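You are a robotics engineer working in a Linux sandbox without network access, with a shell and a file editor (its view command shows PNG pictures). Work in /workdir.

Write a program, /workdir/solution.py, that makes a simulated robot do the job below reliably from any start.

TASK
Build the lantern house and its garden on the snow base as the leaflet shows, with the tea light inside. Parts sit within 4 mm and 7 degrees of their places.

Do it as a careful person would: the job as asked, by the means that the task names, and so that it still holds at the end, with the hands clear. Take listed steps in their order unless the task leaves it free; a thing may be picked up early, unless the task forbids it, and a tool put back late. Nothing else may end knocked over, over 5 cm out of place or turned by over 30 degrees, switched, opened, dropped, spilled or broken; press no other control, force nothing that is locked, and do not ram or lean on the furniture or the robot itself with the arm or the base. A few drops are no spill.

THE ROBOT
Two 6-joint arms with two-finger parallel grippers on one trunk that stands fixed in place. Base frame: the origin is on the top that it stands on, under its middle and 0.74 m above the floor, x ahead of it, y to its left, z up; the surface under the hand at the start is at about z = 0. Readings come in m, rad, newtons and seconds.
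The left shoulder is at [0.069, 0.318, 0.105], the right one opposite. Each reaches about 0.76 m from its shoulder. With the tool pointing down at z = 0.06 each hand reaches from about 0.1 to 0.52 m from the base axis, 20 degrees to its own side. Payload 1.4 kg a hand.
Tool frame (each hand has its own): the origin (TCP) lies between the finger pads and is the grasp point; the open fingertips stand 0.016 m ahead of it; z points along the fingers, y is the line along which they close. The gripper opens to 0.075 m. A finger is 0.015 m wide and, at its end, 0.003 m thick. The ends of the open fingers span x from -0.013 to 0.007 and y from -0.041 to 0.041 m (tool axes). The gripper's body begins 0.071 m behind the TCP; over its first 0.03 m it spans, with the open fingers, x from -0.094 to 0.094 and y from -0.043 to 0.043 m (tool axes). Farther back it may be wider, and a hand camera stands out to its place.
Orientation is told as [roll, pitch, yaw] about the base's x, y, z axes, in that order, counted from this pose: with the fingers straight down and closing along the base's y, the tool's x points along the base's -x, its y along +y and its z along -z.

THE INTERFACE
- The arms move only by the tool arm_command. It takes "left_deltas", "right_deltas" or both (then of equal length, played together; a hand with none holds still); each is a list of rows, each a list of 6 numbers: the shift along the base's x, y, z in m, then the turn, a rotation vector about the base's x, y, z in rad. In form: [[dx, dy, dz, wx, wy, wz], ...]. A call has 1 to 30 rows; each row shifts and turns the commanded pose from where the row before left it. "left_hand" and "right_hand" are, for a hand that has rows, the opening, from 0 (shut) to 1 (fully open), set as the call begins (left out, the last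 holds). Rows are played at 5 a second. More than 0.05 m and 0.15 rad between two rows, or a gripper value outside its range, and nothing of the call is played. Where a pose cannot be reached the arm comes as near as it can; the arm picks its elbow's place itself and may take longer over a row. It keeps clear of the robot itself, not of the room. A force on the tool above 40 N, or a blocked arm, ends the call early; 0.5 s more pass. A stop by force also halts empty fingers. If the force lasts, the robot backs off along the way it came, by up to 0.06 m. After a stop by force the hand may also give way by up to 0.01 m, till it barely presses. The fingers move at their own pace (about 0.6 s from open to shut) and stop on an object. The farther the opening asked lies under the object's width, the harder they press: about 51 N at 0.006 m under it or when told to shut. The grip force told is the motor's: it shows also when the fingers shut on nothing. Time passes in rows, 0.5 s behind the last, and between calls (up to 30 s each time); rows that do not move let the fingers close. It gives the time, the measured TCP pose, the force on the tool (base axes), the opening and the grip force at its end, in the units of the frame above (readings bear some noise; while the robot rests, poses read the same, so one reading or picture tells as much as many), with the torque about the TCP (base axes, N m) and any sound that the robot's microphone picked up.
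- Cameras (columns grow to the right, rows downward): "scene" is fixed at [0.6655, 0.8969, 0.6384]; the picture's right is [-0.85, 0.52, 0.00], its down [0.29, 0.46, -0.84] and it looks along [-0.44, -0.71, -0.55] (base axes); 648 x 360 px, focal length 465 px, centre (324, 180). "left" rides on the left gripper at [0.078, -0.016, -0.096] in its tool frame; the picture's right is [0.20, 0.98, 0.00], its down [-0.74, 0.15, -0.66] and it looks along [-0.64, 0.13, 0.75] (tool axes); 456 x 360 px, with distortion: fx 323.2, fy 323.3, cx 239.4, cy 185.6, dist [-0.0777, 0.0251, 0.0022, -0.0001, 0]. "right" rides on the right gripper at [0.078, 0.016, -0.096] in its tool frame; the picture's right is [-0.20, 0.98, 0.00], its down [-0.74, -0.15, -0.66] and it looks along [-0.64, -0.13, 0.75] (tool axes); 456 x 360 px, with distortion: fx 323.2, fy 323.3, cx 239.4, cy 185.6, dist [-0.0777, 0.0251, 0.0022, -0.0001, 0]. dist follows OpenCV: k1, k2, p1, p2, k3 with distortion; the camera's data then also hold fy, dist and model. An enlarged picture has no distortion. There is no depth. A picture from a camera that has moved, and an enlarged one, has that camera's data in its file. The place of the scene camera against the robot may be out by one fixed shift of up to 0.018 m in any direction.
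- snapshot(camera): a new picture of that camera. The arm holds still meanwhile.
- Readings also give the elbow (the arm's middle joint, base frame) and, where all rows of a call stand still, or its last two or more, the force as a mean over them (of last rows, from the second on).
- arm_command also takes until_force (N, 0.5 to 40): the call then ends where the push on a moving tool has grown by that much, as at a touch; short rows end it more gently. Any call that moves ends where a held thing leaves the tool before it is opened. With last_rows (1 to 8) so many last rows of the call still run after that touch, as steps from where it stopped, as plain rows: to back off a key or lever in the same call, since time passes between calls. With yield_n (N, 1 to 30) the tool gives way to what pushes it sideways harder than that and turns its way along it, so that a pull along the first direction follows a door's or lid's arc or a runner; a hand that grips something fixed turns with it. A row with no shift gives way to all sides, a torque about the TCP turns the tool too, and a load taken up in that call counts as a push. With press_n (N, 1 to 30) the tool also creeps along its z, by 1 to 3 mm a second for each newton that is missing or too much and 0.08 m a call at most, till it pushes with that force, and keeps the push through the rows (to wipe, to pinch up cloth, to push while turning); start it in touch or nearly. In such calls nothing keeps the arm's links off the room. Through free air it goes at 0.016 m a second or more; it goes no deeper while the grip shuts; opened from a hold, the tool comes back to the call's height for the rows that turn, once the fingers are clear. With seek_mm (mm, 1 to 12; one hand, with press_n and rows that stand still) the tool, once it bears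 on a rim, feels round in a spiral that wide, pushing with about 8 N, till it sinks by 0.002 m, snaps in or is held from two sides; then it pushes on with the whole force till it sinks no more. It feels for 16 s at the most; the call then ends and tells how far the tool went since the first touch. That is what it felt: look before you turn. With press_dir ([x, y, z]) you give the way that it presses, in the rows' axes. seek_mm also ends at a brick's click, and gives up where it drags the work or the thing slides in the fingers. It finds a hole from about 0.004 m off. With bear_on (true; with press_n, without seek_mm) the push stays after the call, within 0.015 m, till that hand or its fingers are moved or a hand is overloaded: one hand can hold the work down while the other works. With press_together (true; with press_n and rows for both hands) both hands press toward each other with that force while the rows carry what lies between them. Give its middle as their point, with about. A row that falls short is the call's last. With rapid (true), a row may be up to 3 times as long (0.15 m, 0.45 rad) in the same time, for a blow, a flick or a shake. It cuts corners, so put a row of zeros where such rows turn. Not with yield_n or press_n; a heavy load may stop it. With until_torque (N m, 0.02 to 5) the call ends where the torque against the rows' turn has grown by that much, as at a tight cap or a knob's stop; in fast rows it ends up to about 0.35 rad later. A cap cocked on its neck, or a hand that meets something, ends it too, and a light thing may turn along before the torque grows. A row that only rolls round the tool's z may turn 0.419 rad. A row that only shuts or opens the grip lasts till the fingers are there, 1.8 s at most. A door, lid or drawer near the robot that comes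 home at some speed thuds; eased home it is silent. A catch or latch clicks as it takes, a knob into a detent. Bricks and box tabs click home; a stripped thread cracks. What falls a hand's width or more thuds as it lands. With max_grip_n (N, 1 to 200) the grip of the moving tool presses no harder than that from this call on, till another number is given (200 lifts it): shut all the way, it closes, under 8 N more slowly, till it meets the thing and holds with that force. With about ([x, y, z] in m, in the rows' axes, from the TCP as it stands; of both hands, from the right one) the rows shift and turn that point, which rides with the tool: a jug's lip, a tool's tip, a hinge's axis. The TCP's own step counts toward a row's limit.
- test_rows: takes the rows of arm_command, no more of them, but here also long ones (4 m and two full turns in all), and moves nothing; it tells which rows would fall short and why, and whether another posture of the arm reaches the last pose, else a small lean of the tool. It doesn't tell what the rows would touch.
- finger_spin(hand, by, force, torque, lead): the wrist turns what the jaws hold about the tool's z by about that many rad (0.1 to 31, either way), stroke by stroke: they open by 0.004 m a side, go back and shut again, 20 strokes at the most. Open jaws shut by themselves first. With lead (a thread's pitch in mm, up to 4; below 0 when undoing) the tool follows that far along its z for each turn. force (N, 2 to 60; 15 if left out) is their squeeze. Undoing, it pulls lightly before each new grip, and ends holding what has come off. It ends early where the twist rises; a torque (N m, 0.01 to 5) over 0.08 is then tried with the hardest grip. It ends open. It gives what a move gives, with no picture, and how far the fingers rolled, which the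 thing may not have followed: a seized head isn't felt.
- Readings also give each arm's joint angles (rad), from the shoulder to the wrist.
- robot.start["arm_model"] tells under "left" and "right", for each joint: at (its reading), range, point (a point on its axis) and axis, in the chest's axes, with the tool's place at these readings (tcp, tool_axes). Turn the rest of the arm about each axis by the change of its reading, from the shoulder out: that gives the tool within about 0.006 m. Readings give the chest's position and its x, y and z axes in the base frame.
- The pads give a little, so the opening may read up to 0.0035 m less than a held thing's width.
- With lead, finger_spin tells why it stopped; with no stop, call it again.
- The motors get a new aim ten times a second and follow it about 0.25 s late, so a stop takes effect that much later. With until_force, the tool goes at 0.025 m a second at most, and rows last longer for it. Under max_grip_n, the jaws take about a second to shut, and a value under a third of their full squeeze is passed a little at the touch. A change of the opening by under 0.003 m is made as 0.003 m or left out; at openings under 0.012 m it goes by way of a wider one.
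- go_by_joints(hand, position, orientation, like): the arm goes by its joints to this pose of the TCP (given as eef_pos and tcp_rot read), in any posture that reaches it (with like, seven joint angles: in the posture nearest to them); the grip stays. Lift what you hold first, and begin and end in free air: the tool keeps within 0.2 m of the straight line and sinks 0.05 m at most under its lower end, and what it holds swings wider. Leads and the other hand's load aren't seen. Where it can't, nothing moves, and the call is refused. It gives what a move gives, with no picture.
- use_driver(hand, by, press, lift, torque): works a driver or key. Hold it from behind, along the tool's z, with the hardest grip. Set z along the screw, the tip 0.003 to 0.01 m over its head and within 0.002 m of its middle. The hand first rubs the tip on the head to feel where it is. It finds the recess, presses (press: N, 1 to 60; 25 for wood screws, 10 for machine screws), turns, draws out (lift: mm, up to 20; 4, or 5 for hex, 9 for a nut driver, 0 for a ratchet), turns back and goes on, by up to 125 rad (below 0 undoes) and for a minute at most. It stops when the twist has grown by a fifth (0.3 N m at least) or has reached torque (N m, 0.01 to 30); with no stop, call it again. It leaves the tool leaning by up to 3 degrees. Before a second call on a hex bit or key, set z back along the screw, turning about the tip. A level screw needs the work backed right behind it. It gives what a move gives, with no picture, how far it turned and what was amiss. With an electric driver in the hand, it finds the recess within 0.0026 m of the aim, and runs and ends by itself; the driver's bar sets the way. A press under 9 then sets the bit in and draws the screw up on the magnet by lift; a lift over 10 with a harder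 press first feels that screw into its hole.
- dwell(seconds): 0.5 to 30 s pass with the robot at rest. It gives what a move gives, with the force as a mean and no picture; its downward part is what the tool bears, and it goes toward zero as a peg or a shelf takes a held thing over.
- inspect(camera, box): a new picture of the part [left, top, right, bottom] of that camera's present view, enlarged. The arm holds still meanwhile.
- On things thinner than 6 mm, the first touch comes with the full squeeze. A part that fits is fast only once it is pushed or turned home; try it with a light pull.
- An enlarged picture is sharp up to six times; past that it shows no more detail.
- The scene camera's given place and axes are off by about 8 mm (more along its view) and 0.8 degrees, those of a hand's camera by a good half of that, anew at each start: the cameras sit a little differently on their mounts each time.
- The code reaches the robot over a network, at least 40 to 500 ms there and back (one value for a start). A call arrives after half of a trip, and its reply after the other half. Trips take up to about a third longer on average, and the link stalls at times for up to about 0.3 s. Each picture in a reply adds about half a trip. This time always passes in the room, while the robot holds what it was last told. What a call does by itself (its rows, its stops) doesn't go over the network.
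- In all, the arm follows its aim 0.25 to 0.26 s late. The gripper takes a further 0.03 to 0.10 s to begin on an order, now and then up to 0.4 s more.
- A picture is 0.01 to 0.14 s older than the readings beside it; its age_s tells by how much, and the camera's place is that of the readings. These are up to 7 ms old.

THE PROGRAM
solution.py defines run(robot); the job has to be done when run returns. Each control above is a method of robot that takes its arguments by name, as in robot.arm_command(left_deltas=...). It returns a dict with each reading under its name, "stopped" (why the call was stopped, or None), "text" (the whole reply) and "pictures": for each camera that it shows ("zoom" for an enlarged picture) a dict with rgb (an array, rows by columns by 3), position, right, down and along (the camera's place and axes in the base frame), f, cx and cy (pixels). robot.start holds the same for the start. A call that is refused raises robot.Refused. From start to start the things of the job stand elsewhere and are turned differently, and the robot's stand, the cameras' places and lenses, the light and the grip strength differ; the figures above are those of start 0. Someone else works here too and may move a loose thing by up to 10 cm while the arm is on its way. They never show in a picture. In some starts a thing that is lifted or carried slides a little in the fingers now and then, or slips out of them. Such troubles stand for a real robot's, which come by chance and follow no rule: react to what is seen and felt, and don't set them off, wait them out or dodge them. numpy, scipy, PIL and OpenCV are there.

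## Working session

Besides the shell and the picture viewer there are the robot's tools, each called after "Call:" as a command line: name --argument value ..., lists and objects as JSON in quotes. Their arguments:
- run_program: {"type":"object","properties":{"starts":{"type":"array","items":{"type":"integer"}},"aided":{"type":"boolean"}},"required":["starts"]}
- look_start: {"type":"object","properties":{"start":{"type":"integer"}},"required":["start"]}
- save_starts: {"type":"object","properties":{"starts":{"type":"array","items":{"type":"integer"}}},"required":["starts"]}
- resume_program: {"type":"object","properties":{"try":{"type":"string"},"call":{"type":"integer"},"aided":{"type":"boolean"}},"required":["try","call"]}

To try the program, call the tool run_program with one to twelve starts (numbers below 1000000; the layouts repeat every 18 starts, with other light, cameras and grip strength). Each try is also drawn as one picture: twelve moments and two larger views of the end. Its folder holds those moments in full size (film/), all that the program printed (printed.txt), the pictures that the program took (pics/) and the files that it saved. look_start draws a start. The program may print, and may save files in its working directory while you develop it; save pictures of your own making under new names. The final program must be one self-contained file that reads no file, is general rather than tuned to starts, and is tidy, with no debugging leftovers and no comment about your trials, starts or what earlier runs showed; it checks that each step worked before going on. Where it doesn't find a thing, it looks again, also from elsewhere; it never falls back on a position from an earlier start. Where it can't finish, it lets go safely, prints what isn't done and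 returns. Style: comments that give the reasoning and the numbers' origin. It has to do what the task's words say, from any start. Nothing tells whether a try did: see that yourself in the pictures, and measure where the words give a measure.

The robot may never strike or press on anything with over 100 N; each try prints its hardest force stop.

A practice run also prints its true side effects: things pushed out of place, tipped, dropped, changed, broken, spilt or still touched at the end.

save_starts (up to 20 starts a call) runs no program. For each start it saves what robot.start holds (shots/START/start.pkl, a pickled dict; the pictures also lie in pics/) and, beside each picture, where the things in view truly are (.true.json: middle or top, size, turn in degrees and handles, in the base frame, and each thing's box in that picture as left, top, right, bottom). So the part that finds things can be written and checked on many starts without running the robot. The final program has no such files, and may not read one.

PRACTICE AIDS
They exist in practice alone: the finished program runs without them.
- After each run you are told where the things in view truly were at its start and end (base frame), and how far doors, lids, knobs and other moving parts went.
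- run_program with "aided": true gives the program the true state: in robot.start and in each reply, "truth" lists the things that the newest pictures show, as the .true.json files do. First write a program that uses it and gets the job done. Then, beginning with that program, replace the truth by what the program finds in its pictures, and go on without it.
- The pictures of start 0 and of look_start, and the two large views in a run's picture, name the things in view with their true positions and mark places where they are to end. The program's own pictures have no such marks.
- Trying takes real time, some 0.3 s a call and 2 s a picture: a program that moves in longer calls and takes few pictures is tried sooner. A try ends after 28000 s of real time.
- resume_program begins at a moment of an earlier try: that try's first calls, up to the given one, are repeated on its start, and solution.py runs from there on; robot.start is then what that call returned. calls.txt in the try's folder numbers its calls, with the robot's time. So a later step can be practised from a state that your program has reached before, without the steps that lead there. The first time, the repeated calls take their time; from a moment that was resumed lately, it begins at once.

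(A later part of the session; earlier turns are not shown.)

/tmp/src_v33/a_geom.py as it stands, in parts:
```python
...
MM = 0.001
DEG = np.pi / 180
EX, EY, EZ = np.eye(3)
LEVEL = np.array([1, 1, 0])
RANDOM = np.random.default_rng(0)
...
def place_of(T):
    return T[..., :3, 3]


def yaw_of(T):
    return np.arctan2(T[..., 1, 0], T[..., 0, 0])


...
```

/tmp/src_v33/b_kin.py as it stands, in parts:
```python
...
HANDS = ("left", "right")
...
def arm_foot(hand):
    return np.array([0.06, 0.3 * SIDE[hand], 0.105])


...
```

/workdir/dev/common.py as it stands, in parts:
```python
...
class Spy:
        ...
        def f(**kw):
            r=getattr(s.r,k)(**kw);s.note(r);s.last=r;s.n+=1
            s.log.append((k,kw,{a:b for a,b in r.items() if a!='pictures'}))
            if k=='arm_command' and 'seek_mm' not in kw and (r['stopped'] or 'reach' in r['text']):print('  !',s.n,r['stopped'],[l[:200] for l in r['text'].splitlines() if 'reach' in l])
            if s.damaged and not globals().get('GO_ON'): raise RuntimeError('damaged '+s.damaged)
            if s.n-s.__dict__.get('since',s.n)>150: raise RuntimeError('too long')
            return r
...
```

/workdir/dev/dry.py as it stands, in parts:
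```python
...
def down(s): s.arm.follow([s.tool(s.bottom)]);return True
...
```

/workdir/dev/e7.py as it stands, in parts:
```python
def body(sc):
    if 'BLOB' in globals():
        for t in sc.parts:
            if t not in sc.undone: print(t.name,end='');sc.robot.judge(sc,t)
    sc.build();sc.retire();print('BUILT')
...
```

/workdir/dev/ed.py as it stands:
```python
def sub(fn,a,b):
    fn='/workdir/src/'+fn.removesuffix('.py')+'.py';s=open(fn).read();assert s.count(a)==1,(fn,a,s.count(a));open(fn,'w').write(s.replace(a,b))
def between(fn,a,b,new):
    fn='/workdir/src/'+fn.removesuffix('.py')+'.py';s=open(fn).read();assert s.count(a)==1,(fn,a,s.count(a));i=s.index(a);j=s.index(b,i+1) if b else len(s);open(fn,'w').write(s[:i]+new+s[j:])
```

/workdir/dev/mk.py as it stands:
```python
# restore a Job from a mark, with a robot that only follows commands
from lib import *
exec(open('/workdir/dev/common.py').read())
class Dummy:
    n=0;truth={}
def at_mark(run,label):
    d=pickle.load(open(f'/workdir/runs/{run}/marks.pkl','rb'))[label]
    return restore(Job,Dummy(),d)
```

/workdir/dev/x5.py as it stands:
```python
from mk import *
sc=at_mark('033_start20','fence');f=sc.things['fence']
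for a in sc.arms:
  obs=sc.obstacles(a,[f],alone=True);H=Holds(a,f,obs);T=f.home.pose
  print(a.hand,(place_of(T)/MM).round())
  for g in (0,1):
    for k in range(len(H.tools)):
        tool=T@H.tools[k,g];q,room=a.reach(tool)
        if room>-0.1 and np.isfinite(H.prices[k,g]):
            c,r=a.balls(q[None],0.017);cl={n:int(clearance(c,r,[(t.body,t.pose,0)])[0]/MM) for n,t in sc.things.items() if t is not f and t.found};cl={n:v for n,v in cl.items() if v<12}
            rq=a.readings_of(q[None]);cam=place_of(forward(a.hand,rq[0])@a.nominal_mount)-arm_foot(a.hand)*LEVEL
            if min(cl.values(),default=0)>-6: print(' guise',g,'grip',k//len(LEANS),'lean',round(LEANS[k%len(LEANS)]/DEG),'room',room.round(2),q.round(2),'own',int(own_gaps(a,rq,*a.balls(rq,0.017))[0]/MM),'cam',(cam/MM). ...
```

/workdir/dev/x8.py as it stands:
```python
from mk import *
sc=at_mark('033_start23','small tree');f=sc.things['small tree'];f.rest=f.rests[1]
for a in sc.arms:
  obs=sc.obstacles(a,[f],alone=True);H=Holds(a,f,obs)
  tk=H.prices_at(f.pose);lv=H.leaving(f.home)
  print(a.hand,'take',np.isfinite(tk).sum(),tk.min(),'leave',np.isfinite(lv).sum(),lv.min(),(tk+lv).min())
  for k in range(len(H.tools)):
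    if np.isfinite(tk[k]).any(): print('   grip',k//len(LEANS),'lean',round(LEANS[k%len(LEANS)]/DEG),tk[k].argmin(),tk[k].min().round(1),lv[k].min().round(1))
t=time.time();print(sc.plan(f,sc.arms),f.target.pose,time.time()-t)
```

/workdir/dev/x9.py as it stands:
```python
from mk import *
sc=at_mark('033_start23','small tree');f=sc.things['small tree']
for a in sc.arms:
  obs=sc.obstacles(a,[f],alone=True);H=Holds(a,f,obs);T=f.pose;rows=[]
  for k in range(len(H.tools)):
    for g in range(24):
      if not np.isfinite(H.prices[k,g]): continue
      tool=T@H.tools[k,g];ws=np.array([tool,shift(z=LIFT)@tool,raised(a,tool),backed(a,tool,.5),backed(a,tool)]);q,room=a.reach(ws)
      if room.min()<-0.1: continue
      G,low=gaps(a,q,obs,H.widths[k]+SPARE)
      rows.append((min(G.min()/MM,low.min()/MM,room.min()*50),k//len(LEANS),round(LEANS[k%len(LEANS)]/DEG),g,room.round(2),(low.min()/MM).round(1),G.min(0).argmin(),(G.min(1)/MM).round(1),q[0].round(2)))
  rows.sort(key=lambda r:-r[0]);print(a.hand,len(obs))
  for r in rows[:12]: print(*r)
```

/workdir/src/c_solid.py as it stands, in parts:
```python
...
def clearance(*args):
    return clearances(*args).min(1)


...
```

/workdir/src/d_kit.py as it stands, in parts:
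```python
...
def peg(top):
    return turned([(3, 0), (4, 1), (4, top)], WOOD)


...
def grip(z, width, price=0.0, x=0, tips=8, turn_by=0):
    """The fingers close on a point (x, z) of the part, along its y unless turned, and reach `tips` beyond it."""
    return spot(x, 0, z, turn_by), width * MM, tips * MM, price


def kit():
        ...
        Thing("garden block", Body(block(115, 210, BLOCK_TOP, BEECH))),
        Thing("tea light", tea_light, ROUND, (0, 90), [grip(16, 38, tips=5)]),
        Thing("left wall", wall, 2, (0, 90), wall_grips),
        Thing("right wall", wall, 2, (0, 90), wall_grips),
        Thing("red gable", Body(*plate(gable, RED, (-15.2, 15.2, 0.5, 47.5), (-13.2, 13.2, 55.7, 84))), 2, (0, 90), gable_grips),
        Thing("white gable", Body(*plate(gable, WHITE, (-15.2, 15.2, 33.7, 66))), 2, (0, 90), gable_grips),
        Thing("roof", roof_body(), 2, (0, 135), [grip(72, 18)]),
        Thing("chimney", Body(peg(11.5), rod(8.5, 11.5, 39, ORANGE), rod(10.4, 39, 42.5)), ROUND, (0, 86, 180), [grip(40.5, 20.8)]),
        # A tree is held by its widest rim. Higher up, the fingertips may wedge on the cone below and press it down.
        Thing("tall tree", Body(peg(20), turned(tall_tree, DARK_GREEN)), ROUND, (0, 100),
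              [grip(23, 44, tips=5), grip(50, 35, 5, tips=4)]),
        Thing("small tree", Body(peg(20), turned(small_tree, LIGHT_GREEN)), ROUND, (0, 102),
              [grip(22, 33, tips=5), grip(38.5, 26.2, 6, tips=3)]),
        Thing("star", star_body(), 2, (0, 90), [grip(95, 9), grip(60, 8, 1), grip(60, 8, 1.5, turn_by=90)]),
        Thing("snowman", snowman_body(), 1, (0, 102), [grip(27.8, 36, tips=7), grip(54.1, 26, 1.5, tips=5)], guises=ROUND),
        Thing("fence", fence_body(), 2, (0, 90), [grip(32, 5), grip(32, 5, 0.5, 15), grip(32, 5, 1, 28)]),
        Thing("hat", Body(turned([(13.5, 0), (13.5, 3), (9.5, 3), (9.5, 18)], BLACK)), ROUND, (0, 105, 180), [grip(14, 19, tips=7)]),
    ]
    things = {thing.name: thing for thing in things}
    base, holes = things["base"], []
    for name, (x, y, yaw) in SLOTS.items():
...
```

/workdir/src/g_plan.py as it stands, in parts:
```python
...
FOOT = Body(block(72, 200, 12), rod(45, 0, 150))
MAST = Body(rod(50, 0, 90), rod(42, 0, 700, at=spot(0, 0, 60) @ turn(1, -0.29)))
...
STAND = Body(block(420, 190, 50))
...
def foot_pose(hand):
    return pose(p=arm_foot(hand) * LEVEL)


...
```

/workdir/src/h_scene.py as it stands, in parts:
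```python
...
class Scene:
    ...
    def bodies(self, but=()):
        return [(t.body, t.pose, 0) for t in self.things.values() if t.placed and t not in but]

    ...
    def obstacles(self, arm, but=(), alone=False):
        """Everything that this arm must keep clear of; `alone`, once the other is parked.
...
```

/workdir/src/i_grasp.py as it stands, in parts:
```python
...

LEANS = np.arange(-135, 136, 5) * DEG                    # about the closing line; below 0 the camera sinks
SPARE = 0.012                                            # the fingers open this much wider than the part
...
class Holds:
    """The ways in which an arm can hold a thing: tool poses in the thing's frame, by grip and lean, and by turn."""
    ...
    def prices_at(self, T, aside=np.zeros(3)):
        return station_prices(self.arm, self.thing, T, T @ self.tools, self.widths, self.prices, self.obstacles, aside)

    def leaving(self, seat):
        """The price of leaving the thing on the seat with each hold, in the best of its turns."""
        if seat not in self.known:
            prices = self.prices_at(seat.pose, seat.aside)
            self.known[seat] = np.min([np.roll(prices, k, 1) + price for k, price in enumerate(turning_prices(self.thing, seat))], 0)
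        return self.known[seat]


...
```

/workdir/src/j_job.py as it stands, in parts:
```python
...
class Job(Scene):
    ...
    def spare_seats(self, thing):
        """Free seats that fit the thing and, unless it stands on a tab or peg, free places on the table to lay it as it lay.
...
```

```bash
cd /workdir/dev && export OMP_NUM_THREADS=1; python x9.py | head -30;  python - <<'E'
from mk import *
sc=at_mark('033_start23','small tree');f=sc.things['small tree'];a=sc.arms[0]
H=Holds(a,f,[]);print([(round(l/DEG),round(p,1)) for l,p in zip(np.tile(LEANS,2),H.prices[:,0])])
E
```

```text
left 26
-0.7952067146533761 0 -100 20 [0.54 0.48 0.41 0.42 0.3 ] -0.8 0 [ 0.3  5.9  8.3 11.4 14.7] [ 2.22 -0.    2.35  0.99  2.05  0.3 ]
-1.13998708257544 1 -110 20 [0.58 0.58 0.55 0.55 0.42] -1.1 26 [-0.7 -0.7  1.6  3.5 11.7] [ 2.25 -0.12  2.43  0.85  2.09  0.24]
-1.7767861151456037 0 -105 16 [0.54 0.48 0.41 0.42 0.3 ] -0.7 26 [-1.8 -0.7  1.2  4.9 12.9] [ 1.37 -0.02  2.35  1.    1.09 -0.42]
-2.726387704412142 1 -110 16 [0.57 0.56 0.49 0.49 0.37] -1.1 0 [-2.7  2.4  5.2  6.3 12.6] [ 1.37 -0.05  2.37  0.91  1.06 -0.38]
-3.4360823174700292 1 -110 17 [0.64 0.62 0.56 0.56 0.45] 3.4 26 [-3.4 -0.7  3.1  0.3  5.8] [ 1.56 -0.19  2.41  0.85  1.29 -0.22]
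-3.561991162598133 0 -100 17 [0.55 0.49 0.43 0.44 0.33] 4.6 0 [-3.6  3.3  5.9  5.5  8.7] [ 1.59 -0.07  2.33  0.98  1.33 -0.24]
-4.287396098176638 1 -105 20 [0.6  0.56 0.49 0.49 0.37] -0.7 0 [-4.3  0.   1.6  7.9 13.1] [ 2.23 -0.03  2.36  0.92  2.07  0.26]
-4.317990518713636 0 -105 20 [0.6  0.54 0.47 0.47 0.35] -0.7 26 [-4.3 -3.1 -0.8  3.8 13.6] [ 2.25 -0.09  2.41  0.94  2.07  0.28]
-4.603509581389548 1 -105 21 [0.39 0.39 0.39 0.41 0.29] -4.6 27 [ 0.4 11.6 12.9 18.4  8.9] [2.39 0.14 2.33 0.99 2.28 0.45]
-4.754875197569471 1 -110 15 [0.38 0.38 0.38 0.39 0.27] -4.8 27 [ 0.2  3.1  7.9 14.6 21.7] [ 1.21  0.15  2.31  1.01  0.87 -0.55]
-4.7570814809709905 1 -110 21 [0.37 0.37 0.37 0.39 0.34] -4.8 27 [ 0.2  4.5  3.8 11.8 15.7] [2.42 0.06 2.4  0.92 2.3  0.42]
-4.868903370438332 1 -100 21 [0.42 0.42 0.36 0.35 0.24] -4.9 27 [ 0.1  5.4  6.8 17.2  3.5] [2.36 0.22 2.26 1.06 2.25 0.47]
right 26
-0.6273578416862522 0 105 4 [0.34 0.29 0.23 0.24 0.27] -0.6 27 [ 4.4  7.5 11.4 15.6 19.2] [1.45 0.87 1.07 1.2  1.06 0.05]
-0.8916583279909209 0 100 4 [0.51 0.47 0.41 0.42 0.33] -0.9 27 [ 4.1 16.9 19.8 23.8 24.9] [1.44 0.76 1.25 1.03 1.07 0.1 ]
-1.3215053517373394 0 95 4 [0.61 0.61 0.58 0.59 0.51] -1.3 27 [ 3.7  7.7 10.9 15.8 28.2] [1.44 0.66 1.41 0.86 1.08 0.14]
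-3.1506354422056804 0 100 5 [0.42 0.38 0.32 0.34 0.25] 4.5 7 [-2.4 -3.2 -1.9  1.8 11.6] [1.53 0.78 1.16 1.11 1.33 0.22]
-5.002966545209488 0 105 3 [0.34 0.29 0.24 0.22 0.23] -5.0 27 [-0.  13.  17.5 18.  29.1] [ 1.38  0.92  1.08  1.2   0.81 -0.11]
-5.04602787689624 0 110 3 [0.12 0.08 0.2  0.21 0.29] -5.0 27 [-0.  13.  16.7 17.8 29.5] [ 1.38  1.05  0.84  1.41  0.82 -0.18]
-5.368053924274271 0 100 3 [0.33 0.33 0.33 0.33 0.32] -5.4 27 [-0.4 12.6 24.6 17.6 35.5] [ 1.37  0.81  1.28  1.    0.8  -0.04]
-5.710123415587866 0 95 3 [0.33 0.33 0.33 0.32 0.32] -5.7 27 [-0.7 12.3 23.8 17.  34.7] [1.36 0.71 1.45 0.81 0.8  0.04]
-5.7499999999999964 0 90 4 [0.62 0.62 0.62 0.61 0.6 ] -1.7 0 [-5.7 -2.2  1.3  6.3 18.6] [1.45 0.58 1.56 0.7  1.09 0.19]
-6.026571663773855 0 90 3 [0.34 0.34 0.34 0.32 0.32] -6.0 0 [-2.4  2.4 14.2 16.2 33.6] [1.36 0.62 1.6  0.63 0.81 0.12]
-6.123767390139576 0 95 7 [0.22 0.16 0.16 0.19 0.15] 4.0 0 [-4.6 -3.5 -0.2 -3.8 -6.1] [1.72 0.9  0.93 1.32 1.86 0.49]
-7.73781347678304 0 100 7 [ 0.04 -0.03  0.14  0.19  0.32] 4.5 7 [-4.2 -7.7  2.9  0.7 -0.5] [1.7  1.03 0.7  1.5  1.82 0.49]
[(-135, 0.0), (-130, 0.0), (-125, 0.1), (-120, 0.1), (-115, 0.1), (-110, 0.1), (-105, 0.1), (-100, 0.2), (-95, 0.2), (-90, 0.2), (-85, 0.2), (-80, 0.2), (-75, 0.2), (-70, 0.2), (-65, 0.2), (-60, 0.2), (-55, 0.2), (-50, 0.2), (-45, 0.2), (-40, 0.2), (-35, 0.2), (-30, 0.2), (-25, 0.2), (-20, 0.2), (-15, 0.1), (-10, 0.1), (-5, 0.1), (0, 0.1), (5, 0.1), (10, 0.1), (15, 0.1), (20, 0.1), (25, 0.0), (30, 0.0), (35, 0.0), (40, 0.0), (45, 0.0), (50, 0.0), (55, 0.0), (60, 0.0), (65, 0.0), (70, 0.0), (75, 0.0), (80, 0.0), (85, 0.0), (90, 0.0), (95, 0.0), (100, 0.1), (105, 0.1), (110, 0.1), (115, 0.1), (120, 0.1), (125, 0.1), (130, 0.1), (135, 0.1), (-135, inf), (-130, inf), (-125, 6.7), (-120, 6.2), (-115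, 6.3), (-110, 6.4), (-105, 6.4), (-100, 6.5), (-95, 6.5), (-90, 6.5), (-85, 6.6), (-80, 6.6), (-75, 6.6), (-70, 6.6), (-65, 6.6), (-60, 6.6), (-55, 6.6), (-50, 6.5), (-45, 6.5), (-40, 6.5), (-35, 6.4), (-30, 6.4), (-25, 6.4), (-20, 6.3), (-15, 6.3), (-10, 6.3), (-5, 6.2), (0, 6.2), (5, 6.2), (10, 6.1), (15, 6.1), (20, 6.1), (25, 6.1), (30, 6.1), (35, 6.0), (40, 6.0), (45, 6.0), (50, 6.0), (55, 6.0), (60, 6.0), (65, 6.0), (70, 6.0), (75, 6.1), (80, 6.1), (85, 6.1), (90, 6.1), (95, inf), (100, inf), (105, inf), (110, inf), (115, inf), (120, inf), (125, inf), (130, inf), (135, inf)]
```

```bash
cd /workdir/dev && export OMP_NUM_THREADS=1; python - <<'E'
from ed import *
sub('i_grasp','LEANS = np.arange(-135, 136, 5) * DEG ','LEANS = np.arange(-110, 111, 5) * DEG ')
sub('d_kit','''        # A tree is held by its widest rim. Higher up, the fingertips may wedge on the cone below and press it down.
''','''        # A tree is held by its widest rim. Higher up, the fingertips may wedge on the cone below and press it down.
        # One that lies in a tight corner can be fetched out by its peg.
''')
sub('d_kit','grip(50, 35, 5, tips=4)]','grip(50, 35, 5, tips=4), grip(9, 8, 2, tips=6)]')
sub('d_kit','grip(38.5, 26.2, 6, tips=3)]','grip(38.5, 26.2, 6, tips=3), grip(9, 8, 2, tips=6)]')
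E
python x8.py; cat /tmp/sb1.txt
```

```text
left take 0 inf leave 1080 0.7697030231521571 inf
right take 10 3.2847601691241497 leave 1056 1.6411038309377337 inf
   grip 2 lean 90 3 4.9 inf
   grip 2 lean 95 4 3.4 inf
   grip 2 lean 100 4 3.3 inf
   grip 2 lean 105 3 5.4 infTraceback (most recent call last):
  File "/workdir/dev/x8.py", line 9, in <module>
    t=time.time();print(sc.plan(f,sc.arms),f.target.pose,time.time()-t)
                        ~~~~~~~^^^^^^^^^^^
  File "/workdir/src/j_job.py", line 257, in plan
    raise Trouble(f"no hold on the {thing.name}")
lib.Trouble: no hold on the small tree
```

```bash
cd /workdir/dev && export OMP_NUM_THREADS=1; cat > x8b.py <<'E'
from mk import *
sc=at_mark('033_start23','small tree');f=sc.things['small tree'];f.rest=f.rests[1]
H={a:Holds(a,f,sc.obstacles(a,[f],alone=True)) for a in sc.arms};r=sc.arms[1];tk=H[r].prices_at(f.pose)
for s in sc.spare_seats(f):
    print((place_of(s.pose)/MM).round(),round(yaw_of(s.pose)/DEG),'leave',(tk+H[r].leaving(s)).min().round(1),'onward',[(h.leaving(s)+h.leaving(f.home)).min().round(1) for h in H.values()])
E
python x8b.py; cat /tmp/sb1.txt
```

```text
[376. 266.   9.] -134 leave inf onward [2.1, inf]
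[290.  81.   9.] -134 leave inf onward [1.5, 3.3]
[228. 146.   9.] -134 leave inf onward [1.5, 3.7]
[ 71. 340.  21.] 0 leave inf onward [inf, inf]
[ 39. 272.  21.] 138 leave inf onward [inf, inf]
[ 97. 303.  21.] -85 leave inf onward [inf, inf]
[ 31. 322.  21.] 53 leave inf onward [inf, inf]
[ 66. 264.  21.] -170 leave inf onward [inf, inf]
[ 80. 331.  21.] -32 leave inf onward [inf, inf]
[155. 374.  21.] 105 leave inf onward [20.6, inf]
[146. 299.  21.] -117 leave 12.6 onward [inf, inf]
[ 72. 262.  21.] 20 leave inf onward [inf, inf]
[447.  62.  21.] 158 leave inf onward [17.5, inf]
[607. -20.  21.] -65 leave inf onward [inf, inf]
[539. -24.  21.] 73 leave inf onward [inf, inf]
[592. -67.  21.] -150 leave inf onward [inf, inf]
[118. 325.  21.] -12 leave inf onward [inf, inf]
[543. -55.  21.] 125 leave inf onward [inf, inf]
[145. 281.  21.] -97 leave 8.1 onward [inf, inf]
```

```bash
cd /workdir/dev && export OMP_NUM_THREADS=1; python - <<'E'
from ed import *
between('j_job','            ends = RANDOM.choice(','            centred =','''            feet = [arm_foot(hand) for hand in HANDS]
            ends = RANDOM.choice([place_of(t.pose) for t in others] + feet, (400, 2)) * LEVEL
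            middles = ends[:, 0] + RANDOM.random((400, 1)) * (ends[:, 1] - ends[:, 0])
            fixed = [(MAST, np.eye(4), 0.05), (STAND, self.leaflet.pose, 0.05)] + [(FOOT, foot_pose(hand), 0.05) for hand in HANDS]
            room = clearance(middles[:, None] + 0.01 * EZ, np.zeros(1), fixed + self.bodies([thing]), 0.2) - thing.body.radius
            prices = 0.05 * cdist(middles, feet).max(1) + 0.02 * RANDOM.random(400) - np.minimum(room, 0.05)
            middles = middles[np.argsort(prices)[:16]]
''')
E
python x8b.py; python x8.py | tail -9; cat /tmp/sb1.txt
```

```text
[376. 266.   9.] -134 leave inf onward [2.1, inf]
[290.  81.   9.] -134 leave inf onward [1.5, 3.3]
[228. 146.   9.] -134 leave inf onward [1.5, 3.7]
[319.  26.  21.] 0 leave 5.9 onward [inf, 17.7]
[211. -16.  21.] 138 leave inf onward [inf, inf]
[183.  77.  21.] -85 leave 5.6 onward [inf, inf]
[222. 343.  21.] 53 leave inf onward [inf, inf]
[243. -26.  21.] -170 leave inf onward [inf, inf]
[271. 351.  21.] -32 leave inf onward [inf, 18.5]
[ 193. -243.   21.] 105 leave inf onward [inf, inf]
[474. 101.  21.] -117 leave 7.3 onward [inf, inf]
[257.  43.  21.] 20 leave 7.5 onward [inf, inf]
[227. -19.  21.] 158 leave inf onward [inf, inf]
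[415.  71.  21.] -65 leave 7.0 onward [16.2, 17.2]
[300. -20.  21.] 73 leave 6.5 onward [inf, inf]
[337. -12.  21.] -150 leave 5.7 onward [inf, inf]
[254.  64.  21.] -12 leave inf onward [inf, inf]
[212.  11.  21.] 125 leave inf onward [inf, inf]
[384. 379.  21.] -97 leave inf onward [16.0, inf]
   grip 2 lean 105 3 5.4 inf
  plan right 29.2 2 95 RELAY
(<lib.Arm object at 0x7f410261fed0>, array([[ 0.0436, -0.866 , -0.4981,  0.005 ],
       [ 0.0755,  0.5   , -0.8627,  0.0087],
       [ 0.9962,  0.    ,  0.0872,  0.0096],
       [ 0.    ,  0.    ,  0.    ,  1.    ]]), 0.008) [[ 0.4242 -0.1883 -0.8858  0.415 ]
 [-0.9056 -0.0882 -0.4149  0.0715]
 [ 0.      0.9781 -0.2079  0.0209]
 [ 0.      0.      0.      1.    ]] 18.931100368499756
```

```bash
cd /workdir/dev && sed -i 's/np.argsort(prices)\[:16\]/np.argsort(prices)[:24]/' ../src/j_job.py; sleep 45; cat /tmp/sb1.txt; ps aux | grep sb.py | head -3; export OMP_NUM_THREADS=1; python x5.py
```

```text
39 tea light   1.9 -0.3 0.5      z3.0 | 1.2 -0.2 0.4      z2.0 | 0.9 -0.6 0.4      z1.8
39 right wall  -1.1 -1.8 0.8     z2.9 | 0.3 -0.4 0.6      z1.0 | 0.1 -0.5 0.5      z0.8
39 white gable -2.3 -0.1 0.0     z2.2 | -0.9 -0.0 -0.5    z1.0 | -1.7 0.1 0.5      z1.4
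39 roof        -1.3 3.2 1.4      z4.3 | 0.3 -0.1 1.0      z1.6 | 0.7 -0.1 1.3      z2.3
20 snowman     -0.2 1.6 3.3      z5.2 | -0.0 0.6 3.4      z5.0 | the base is not where it was
20 fence       1.0 -0.2 -1.7     z2.8 | 2.0 -0.3 -0.2     z2.5 | 0.2 -0.3 0.2      z0.4
20 fence       2.0 0.4 -0.0      z2.6 | 1.6 -0.0 -0.1     z2.0 | 0.2 -0.2 -0.4     z0.7
23 tea light   4.5 6.5 0.3       z11.9 | 5.1 7.1 0.1       z13.2 | 0.3 -2.7 -4.5     z3.5
23 tea light   1.2 -0.8 0.6      z2.1 | 1.9 0.1 -0.0      z2.9 | 0.5 -0.4 0.3      z0.9
23 tall tree   0.2 -64.1 1.3     z66.4 | 0.2 -63.8 1.1     z93.1 | 0.2 -63.3 0.5     z73.2
23 tall tree   0.4 -63.6 1.1     z91.5 | 0.6 -63.4 1.0     z65.4 | 0.1 -63.3 0.5     z72.2
poised: rms [0.87 0.99 0.84] lateral median 0.57 max 8.75 z median 1.0 max 13.2 time 210
{'n': 116, 'fused': 109, 'wide': 9, 'lost': 1} support [0.59 0.8  0.87] lateral 75/90 [0.89 1.34]
agent    11466  0.0  0.0   4320  2656 ?        S    18:47   0:00 grep sb.py
left [228. 300.   9.]
 guise 0 grip 0 lean -65 room -0.04 [-0.98 -0.45  2.75  1.1   0.45 -1.91] own -6 cam [56. 63. 13.] {'star': 11} inf
 guise 0 grip 0 lean -60 room 0.03 [-0.88 -0.59  2.75  1.03  0.53 -1.67] own -4 cam [53. 64. 23.] {'star': 10} inf
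 guise 0 grip 0 lean -55 room 0.12 [-0.77 -0.69  2.74  0.97  0.62 -1.47] own 4 cam [51. 66. 34.] {'base': 11, 'star': 8} inf
 guise 0 grip 0 lean -50 room 0.23 [-0.66 -0.74  2.72  0.92  0.72 -1.31] own 14 cam [50. 66. 45.] {'base': 11, 'star': 7} inf
 guise 0 grip 0 lean -45 room 0.34 [-0.54 -0.77  2.7   0.89  0.84 -1.18] own 13 cam [50. 66. 56.] {'base': 11, 'star': 5} inf
 guise 0 grip 0 lean -40 room 0.38 [-0.43 -0.76  2.67  0.88  0.96 -1.07] own 8 cam [50. 66. 67.] {'base': 11, 'star': 5} inf
 guise 0 grip 0 lean -35 room 0.41 [-0.32 -0.73  2.64  0.87  1.07 -0.98] own 4 cam [52. 65. 78.] {'base': 11, 'star': 4} inf
 guise 0 grip 0 lean -30 room 0.44 [-0.22 -0.69  2.61  0.87  1.18 -0.9 ] own 2 cam [54. 63. 90.] {'base': 11, 'roof': 11, 'star': 3} inf
 guise 0 grip 0 lean -25 room 0.48 [-0.12 -0.63  2.57  0.88  1.27 -0.83] own 1 cam [ 58.  60. 100.] {'roof': 7, 'star': 4} inf
 guise 0 grip 0 lean -20 room 0.52 [-0.04 -0.57  2.53  0.9   1.36 -0.76] own 3 cam [ 62.  57. 111.] {'red gable': 11, 'roof': 1, 'star': 3} inf
 guise 0 grip 0 lean -15 room 0.56 [ 0.02 -0.49  2.49  0.92  1.43 -0.71] own 6 cam [ 67.  53. 121.] {'red gable': 7, 'roof': -5, 'star': 4} inf
 guise 0 grip 1 lean -65 room -0.06 [-0.84 -0.59  2.8   0.91  0.44 -1.59] own 3 cam [66. 54. 12.] {'star': 4} inf
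 guise 0 grip 1 lean -60 room 0.04 [-0.74 -0.7   2.79  0.85  0.54 -1.39] own 3 cam [63. 56. 22.] {'star': 4} inf
 guise 0 grip 1 lean -55 room 0.15 [-0.64 -0.75  2.77  0.82  0.65 -1.25] own 9 cam [61. 57. 33.] {'base': 11, 'star': 3} 6.7
 guise 0 grip 1 lean -50 room 0.27 [-0.53 -0.78  2.74  0.8   0.76 -1.13] own 17 cam [60. 58. 44.] {'base': 11, 'roof': 11, 'star': 3} inf
 guise 0 grip 1 lean -45 room 0.34 [-0.42 -0.77  2.71  0.79  0.88 -1.03] own 12 cam [60. 58. 56.] {'base': 11, 'roof': 11, 'star': 3} inf
 guise 0 grip 1 lean -40 room 0.37 [-0.31 -0.75  2.68  0.79  1.   -0.94] own 6 cam [61. 57. 67.] {'base': 11, 'roof': 9, 'star': 2} inf
 guise 0 grip 1 lean -35 room 0.41 [-0.22 -0.71  2.64  0.8   1.11 -0.87] own 3 cam [63. 56. 79.] {'base': 11, 'roof': 8, 'star': 3} inf
 guise 0 grip 1 lean -30 room 0.45 [-0.13 -0.65  2.6   0.81  1.21 -0.81] own 1 cam [65. 54. 90.] {'base': 11, 'roof': 4, 'star': 3} inf
 guise 0 grip 1 lean -25 room 0.5 [-0.05 -0.59  2.55  0.83  1.3  -0.75] own 1 cam [ 69.  51. 101.] {'red gable': 10, 'roof': -1, 'star': 3} inf
 guise 0 grip 1 lean 35 room 0.13 [ 0.37  0.38  1.97  1.36  1.82 -0.29] own 31 cam [156. -21. 177.] {'right wall': 0, 'red gable': -5, 'roof': -3} inf
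 guise 0 grip 2 lean -65 room -0.04 [-0.72 -0.7   2.85  0.72  0.46 -1.31] own 10 cam [74. 47. 11.] {'roof': 9, 'star': 2} inf
 guise 0 grip 2 lean -60 room 0.07 [-0.62 -0.76  2.82  0.7   0.57 -1.18] own 10 cam [72. 48. 22.] {'roof': 9, 'star': 2} inf
 guise 0 grip 2 lean -55 room 0.19 [-0.52 -0.79  2.79  0.69  0.69 -1.07] own 15 cam [70. 50. 33.] {'base': 11, 'roof': 8, 'star': 2} 7.7
 guise 0 grip 2 lean -50 room 0.29 [-0.42 -0.79  2.76  0.7   0.81 -0.99] own 17 cam [69. 50. 44.] {'base': 11, 'roof': 7, 'star': 2} inf
 guise 0 grip 2 lean -45 room 0.33 [-0.32 -0.77  2.72  0.7   0.93 -0.91] own 12 cam [70. 50. 56.] {'base': 11, 'roof': 7, 'star': 2} inf
 guise 0 grip 2 lean -40 room 0.37 [-0.23 -0.73  2.68  0.72  1.04 -0.85] own 7 cam [71. 50. 67.] {'base': 11, 'roof': 5, 'star': 2} inf
 guise 0 grip 2 lean -35 room 0.42 [-0.14 -0.67  2.63  0.74  1.14 -0.79] own 3 cam [72. 48. 79.] {'base': 11, 'roof': 1, 'star': 3} inf
 guise 0 grip 2 lean -30 room 0.46 [-0.06 -0.61  2.58  0.76  1.23 -0.74] own 2 cam [75. 46. 90.] {'base': 11, 'red gable': 10, 'roof': -4, 'star': 4} inf
 guise 0 grip 2 lean 40 room 0.05 [ 0.39  0.5   1.86  1.44  1.82 -0.24] own 34 cam [175. -37. 177.] {'base': 6, 'right wall': 0, 'red gable': -5, 'roof': -4, 'snowman': -3} inf
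 guise 1 grip 0 lean 5 room -0.09 [-0.26 -0.61  2.57  1.1   1.52  2.14] own -5 cam [223. -34. 148.] {'roof': 1, 'star': 5} inf
 guise 1 grip 0 lean 10 room 0.01 [-0.37 -0.65  2.61  1.07  1.44  2.04] own -8 cam [216. -28. 154.] {'roof': 6, 'star': 3} inf
 guise 1 grip 0 lean 15 room 0.12 [-0.48 -0.68  2.65  1.05  1.34  1.93] own -9 cam [209. -21. 160.] {'star': 4} inf
 guise 1 grip 0 lean 20 room 0.23 [-0.6  -0.69  2.68  1.03  1.24  1.81] own -8 cam [202. -14. 165.] {'star': 5} inf
 guise 1 grip 0 lean 25 room 0.33 [-0.72 -0.68  2.71  1.01  1.14  1.7 ] own -5 cam [194.  -7. 169.] {'star': 4} inf
 guise 1 grip 0 lean 30 room 0.3 [-0.83 -0.64  2.74  1.    1.05  1.58] own 0 cam [186.   1. 172.] {'star': 5} inf
 guise 1 grip 0 lean 35 room 0.28 [-0.93 -0.58  2.77  0.98  0.96  1.45] own 5 cam [177.   9. 174.] {'star': 8} inf
 guise 1 grip 0 lean 40 room 0.26 [-1.02 -0.5   2.79  0.96  0.88  1.33] own 4 cam [169.  17. 174.] {} inf
 guise 1 grip 0 lean 45 room 0.24 [-1.09 -0.39  2.8   0.94  0.81  1.21] own 3 cam [161.  25. 174.] {'base': 10} inf
 guise 1 grip 0 lean 50 room 0.24 [-1.15 -0.26  2.81  0.92  0.75  1.08] own 4 cam [152.  33. 173.] {'base': 6} inf
 guise 1 grip 0 lean 55 room 0.19 [-1.2  -0.12  2.81  0.9   0.69  0.96] own 6 cam [144.  41. 170.] {'base': 1} inf
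 guise 1 grip 0 lean 60 room 0.14 [-1.24  0.04  2.8   0.88  0.64  0.84] own 10 cam [136.  49. 166.] {'base': -2} inf
 guise 1 grip 1 lean 0 room -0.09 [-0.26 -0.6   2.54  1.16  1.6   2.14] own -6 cam [219. -30. 141.] {'roof': -1, 'star': 3} inf
 guise 1 grip 1 lean 5 room 0.02 [-0.37 -0.65  2.58  1.13  1.51  2.03] own -10 cam [212. -24. 149.] {'roof': 2, 'star': 5} inf
 guise 1 grip 1 lean 10 room 0.13 [-0.49 -0.68  2.62  1.1   1.42  1.91] own -12 cam [206. -18. 155.] {'roof': 10, 'star': 8} inf
 guise 1 grip 1 lean 15 room 0.25 [-0.61 -0.69  2.65  1.09  1.33  1.79] own -13 cam [198. -12. 161.] {'star': 7} inf
 guise 1 grip 1 lean 20 room 0.37 [-0.74 -0.69  2.68  1.07  1.23  1.67] own -11 cam [191.  -4. 166.] {'star': 8} inf
 guise 1 grip 1 lean 25 room 0.34 [-0.86 -0.66  2.71  1.06  1.14  1.54] own -7 cam [183.   3. 170.] {'star': 11} inf
 guise 1 grip 1 lean 30 room 0.32 [-0.97 -0.6   2.73  1.05  1.05  1.41] own -3 cam [175.  11. 173.] {} inf
 guise 1 grip 1 lean 35 room 0.3 [-1.06 -0.52  2.75  1.04  0.97  1.29] own 1 cam [166.  19. 175.] {} inf
 guise 1 grip 1 lean 40 room 0.29 [-1.15 -0.43  2.76  1.02  0.9   1.16] own 3 cam [158.  27. 176.] {} inf
 guise 1 grip 1 lean 45 room 0.28 [-1.22 -0.31  2.77  1.01  0.84  1.04] own 4 cam [150.  35. 175.] {'base': 11} inf
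 guise 1 grip 1 lean 50 room 0.27 [-1.27 -0.18  2.77  0.99  0.79  0.93] own 7 cam [141.  43. 174.] {'base': 8} inf
 guise 1 grip 1 lean 55 room 0.25 [-1.32 -0.04  2.77  0.97  0.75  0.81] own 5 cam [133.  51. 171.] {'base': 5} inf
 guise 1 grip 1 lean 60 room 0.21 [-1.35  0.11  2.75  0.97  0.7   0.7 ] own 3 cam [125.  59. 167.] {'base': 2} inf
 guise 1 grip 1 lean 65 room 0.17 [-1.37  0.26  2.73  0.96  0.67  0.59] own 2 cam [118.  66. 163.] {'base': 0} inf
 guise 1 grip 1 lean 70 room 0.14 [-1.39  0.41  2.71  0.98  0.63  0.47] own 4 cam [111.  73. 157.] {'base': -3} inf
 guise 1 grip 2 lean 0 room 0.0 [-0.36 -0.63  2.56  1.17  1.59  2.05] own -9 cam [209. -22. 142.] {'roof': 0, 'star': 8} inf
 guise 1 grip 2 lean 5 room 0.12 [-0.48 -0.67  2.59  1.15  1.51  1.93] own -12 cam [203. -16. 149.] {'roof': 8, 'star': 9} inf
 guise 1 grip 2 lean 10 room 0.25 [-0.6  -0.69  2.62  1.13  1.41  1.8 ] own -14 cam [196. -10. 156.] {'star': 10} inf
 guise 1 grip 2 lean 15 room 0.38 [-0.73 -0.69  2.65  1.12  1.32  1.67] own -13 cam [189.  -3. 162.] {} inf
 guise 1 grip 2 lean 20 room 0.38 [-0.86 -0.67  2.67  1.11  1.22  1.54] own -11 cam [181.   4. 167.] {} inf
 guise 1 grip 2 lean 25 room 0.35 [-0.98 -0.63  2.69  1.1   1.14  1.41] own -8 cam [174.  11. 171.] {} inf
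 guise 1 grip 2 lean 30 room 0.34 [-1.08 -0.56  2.71  1.09  1.06  1.28] own -4 cam [165.  19. 174.] {} inf
 guise 1 grip 2 lean 35 room 0.32 [-1.17 -0.47  2.73  1.08  0.99  1.16] own -1 cam [157.  27. 176.] {} inf
 guise 1 grip 2 lean 40 room 0.31 [-1.25 -0.37  2.74  1.07  0.93  1.04] own 3 cam [149.  35. 176.] {} inf
 guise 1 grip 2 lean 45 room 0.31 [-1.32 -0.25  2.74  1.05  0.88  0.92] own 5 cam [140.  44. 176.] {} inf
 guise 1 grip 2 lean 50 room 0.31 [-1.37 -0.12  2.74  1.04  0.83  0.81] own 8 cam [132.  52. 174.] {'base': 10} inf
 guise 1 grip 2 lean 55 room 0.3 [-1.41  0.02  2.73  1.03  0.79  0.71] own 0 cam [124.  59. 172.] {'base': 8} inf
 guise 1 grip 2 lean 60 room 0.26 [-1.43  0.16  2.71  1.02  0.76  0.6 ] own -5 cam [116.  67. 168.] {'base': 6} inf
 guise 1 grip 2 lean 65 room 0.23 [-1.45  0.3   2.69  1.03  0.73  0.5 ] own -6 cam [108.  75. 163.] {'base': 4} inf
 guise 1 grip 2 lean 70 room 0.2 [-1.47  0.45  2.67  1.04  0.7   0.4 ] own -4 cam [101.  82. 157.] {'base': 2} inf
 guise 1 grip 2 lean 75 room 0.18 [-1.47  0.59  2.63  1.06  0.67  0.3 ] own -4 cam [ 94.  89. 151.] {'base': 0} inf
 guise 1 grip 2 lean 80 room 0.15 [-1.46  0.72  2.59  1.1   0.65  0.19] own -11 cam [ 88.  95. 143.] {'base': -1} inf
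 guise 1 grip 2 lean 85 room 0.13 [-1.45  0.86  2.55  1.15  0.62  0.08] own -14 cam [ 83. 102. 135.] {'base': -3} inf
 guise 1 grip 2 lean 90 room 0.1 [-1.43  0.99  2.5   1.21  0.6  -0.04] own -14 cam [ 78. 107. 126.] {'base': -5} inf
right [228. 300.   9.]
```

```bash
cd /workdir/dev && cat x2.py x4.py; grep -l test_rows *.py; grep -rl "test_rows" ../runs/*/calls.txt | head; ls ../runs
```

```text
from lib import *
import re
out,oq=pickle.load(open('/workdir/runs/032_start0/self.pkl','rb'))
arm=Arm.__new__(Arm);arm.hand='left';oth=Arm.__new__(Arm);oth.hand='right';oth.gap=0.075
oc,orad=oth.balls(oq,0.075)
def parts(q,gap):
    c,r=arm.balls(q,gap);hand,hr=c[:,LINK_COUNT-3:],r[LINK_COUNT-3:]
    up=apply(inv(link_frames('left',q)[0]),hand);up[...,2]-=np.clip(up[...,2],0,UPPER_ARM)
    D={'foot':FOOT.distance(apply(inv(foot_pose('left')),hand))-hr,'upper':norm(up)-hr-0.05,'mast':MAST.distance(c)-r,'other':Balls(oc,orad).distance(c)-r}
    return {k:(v.min(1),v.argmin(1)) for k,v in D.items()}
res={}
for gap,path,t in out:
    m=re.search(r'\(row (\d+): ([^;]*);',t)
    if t.startswith('REF'): continue
    k=int(m[1])-1 if m else 29;P=parts(path[[k-1,k]],gap);w=min(P,key=lambda n:P[n][0][1])
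    res.setdefault((w,m[2] if m else 'free'),[]).append((P[w][0].mean()*1000,P[w][1][1],gap,path[k]))
if __name__=='__main__':
  for k,v in sorted(res.items()):
    a=np.array([x[0] for x in v]);print(k,len(v),np.percentile(a,[0,10,50,75,90,100]).round())
    if k[1]!='free': print('     top',[(round(x[0]),int(x[1]),x[2]) for x in sorted(v,key=lambda x:-x[0])[:8]])
  print(LINK_COUNT,len(FINGER_BALLS),len(PALM_BALLS))
from x2 import *
H=[x for k,v in res.items() if k[1].endswith('body') for x in [(k[0],)+y for y in v] if k[0] in('upper','foot') or x[1]>10]
H.append(('upper',7,149,0.004,np.array([-0.658,-0.771,2.639,1.012,0.639,-1.234])))
for w,g,i,gap,q in sorted(H,key=lambda x:(x[2],x[1])):
    if i in(149,148,160) or g>2:
        c,r=arm.balls(q[None],gap);j=i+(LINK_COUNT-3)*(w!='mast');p=c[0,j]
        sw=pose(p=arm_foot('left'))@turn(2,-q[0])
        print(w,round(g),i,'in upper',(apply(inv(link_frames('left',q)[0]),p[None])[0]/MM).round(),'in swing',(apply(inv(sw),p[None])[0]/MM).round(),'in foot',((p-arm_foot('left')*LEVEL)/MM).round(),q.round(2))
x1.py
../runs/032_start0/calls.txt
002_start0
003_start11
003_start12
003_start26
003_start8
004_start2
005_start13
006_start15
006_start17
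007_start14
007_start8
008_start0
008_start1
008_start3
008_start5
009_start0
009_start11
009_start2
009_start5
010_start0
010_start1
010_start2
010_start3
010_start4
010_start5
010_start6
010_start7
010_start8
011_start10
011_start11
011_start12
011_start13
011_start14
011_start15
011_start16
011_start17
011_start9
012_start1
013_start1
014_start1
015_start0
016_start0
017_start0
018_start1
019_start1
020_start1
021_start1
022_start1
023_start1
024_start1
025_start1
025_start4
026_start1
026_start4
027_start1
028_start1
029_start20
029_start21
029_start22
029_start25
030_start21
030_start25
031_start20
031_start39
032_start0
033_start20
033_start23
```

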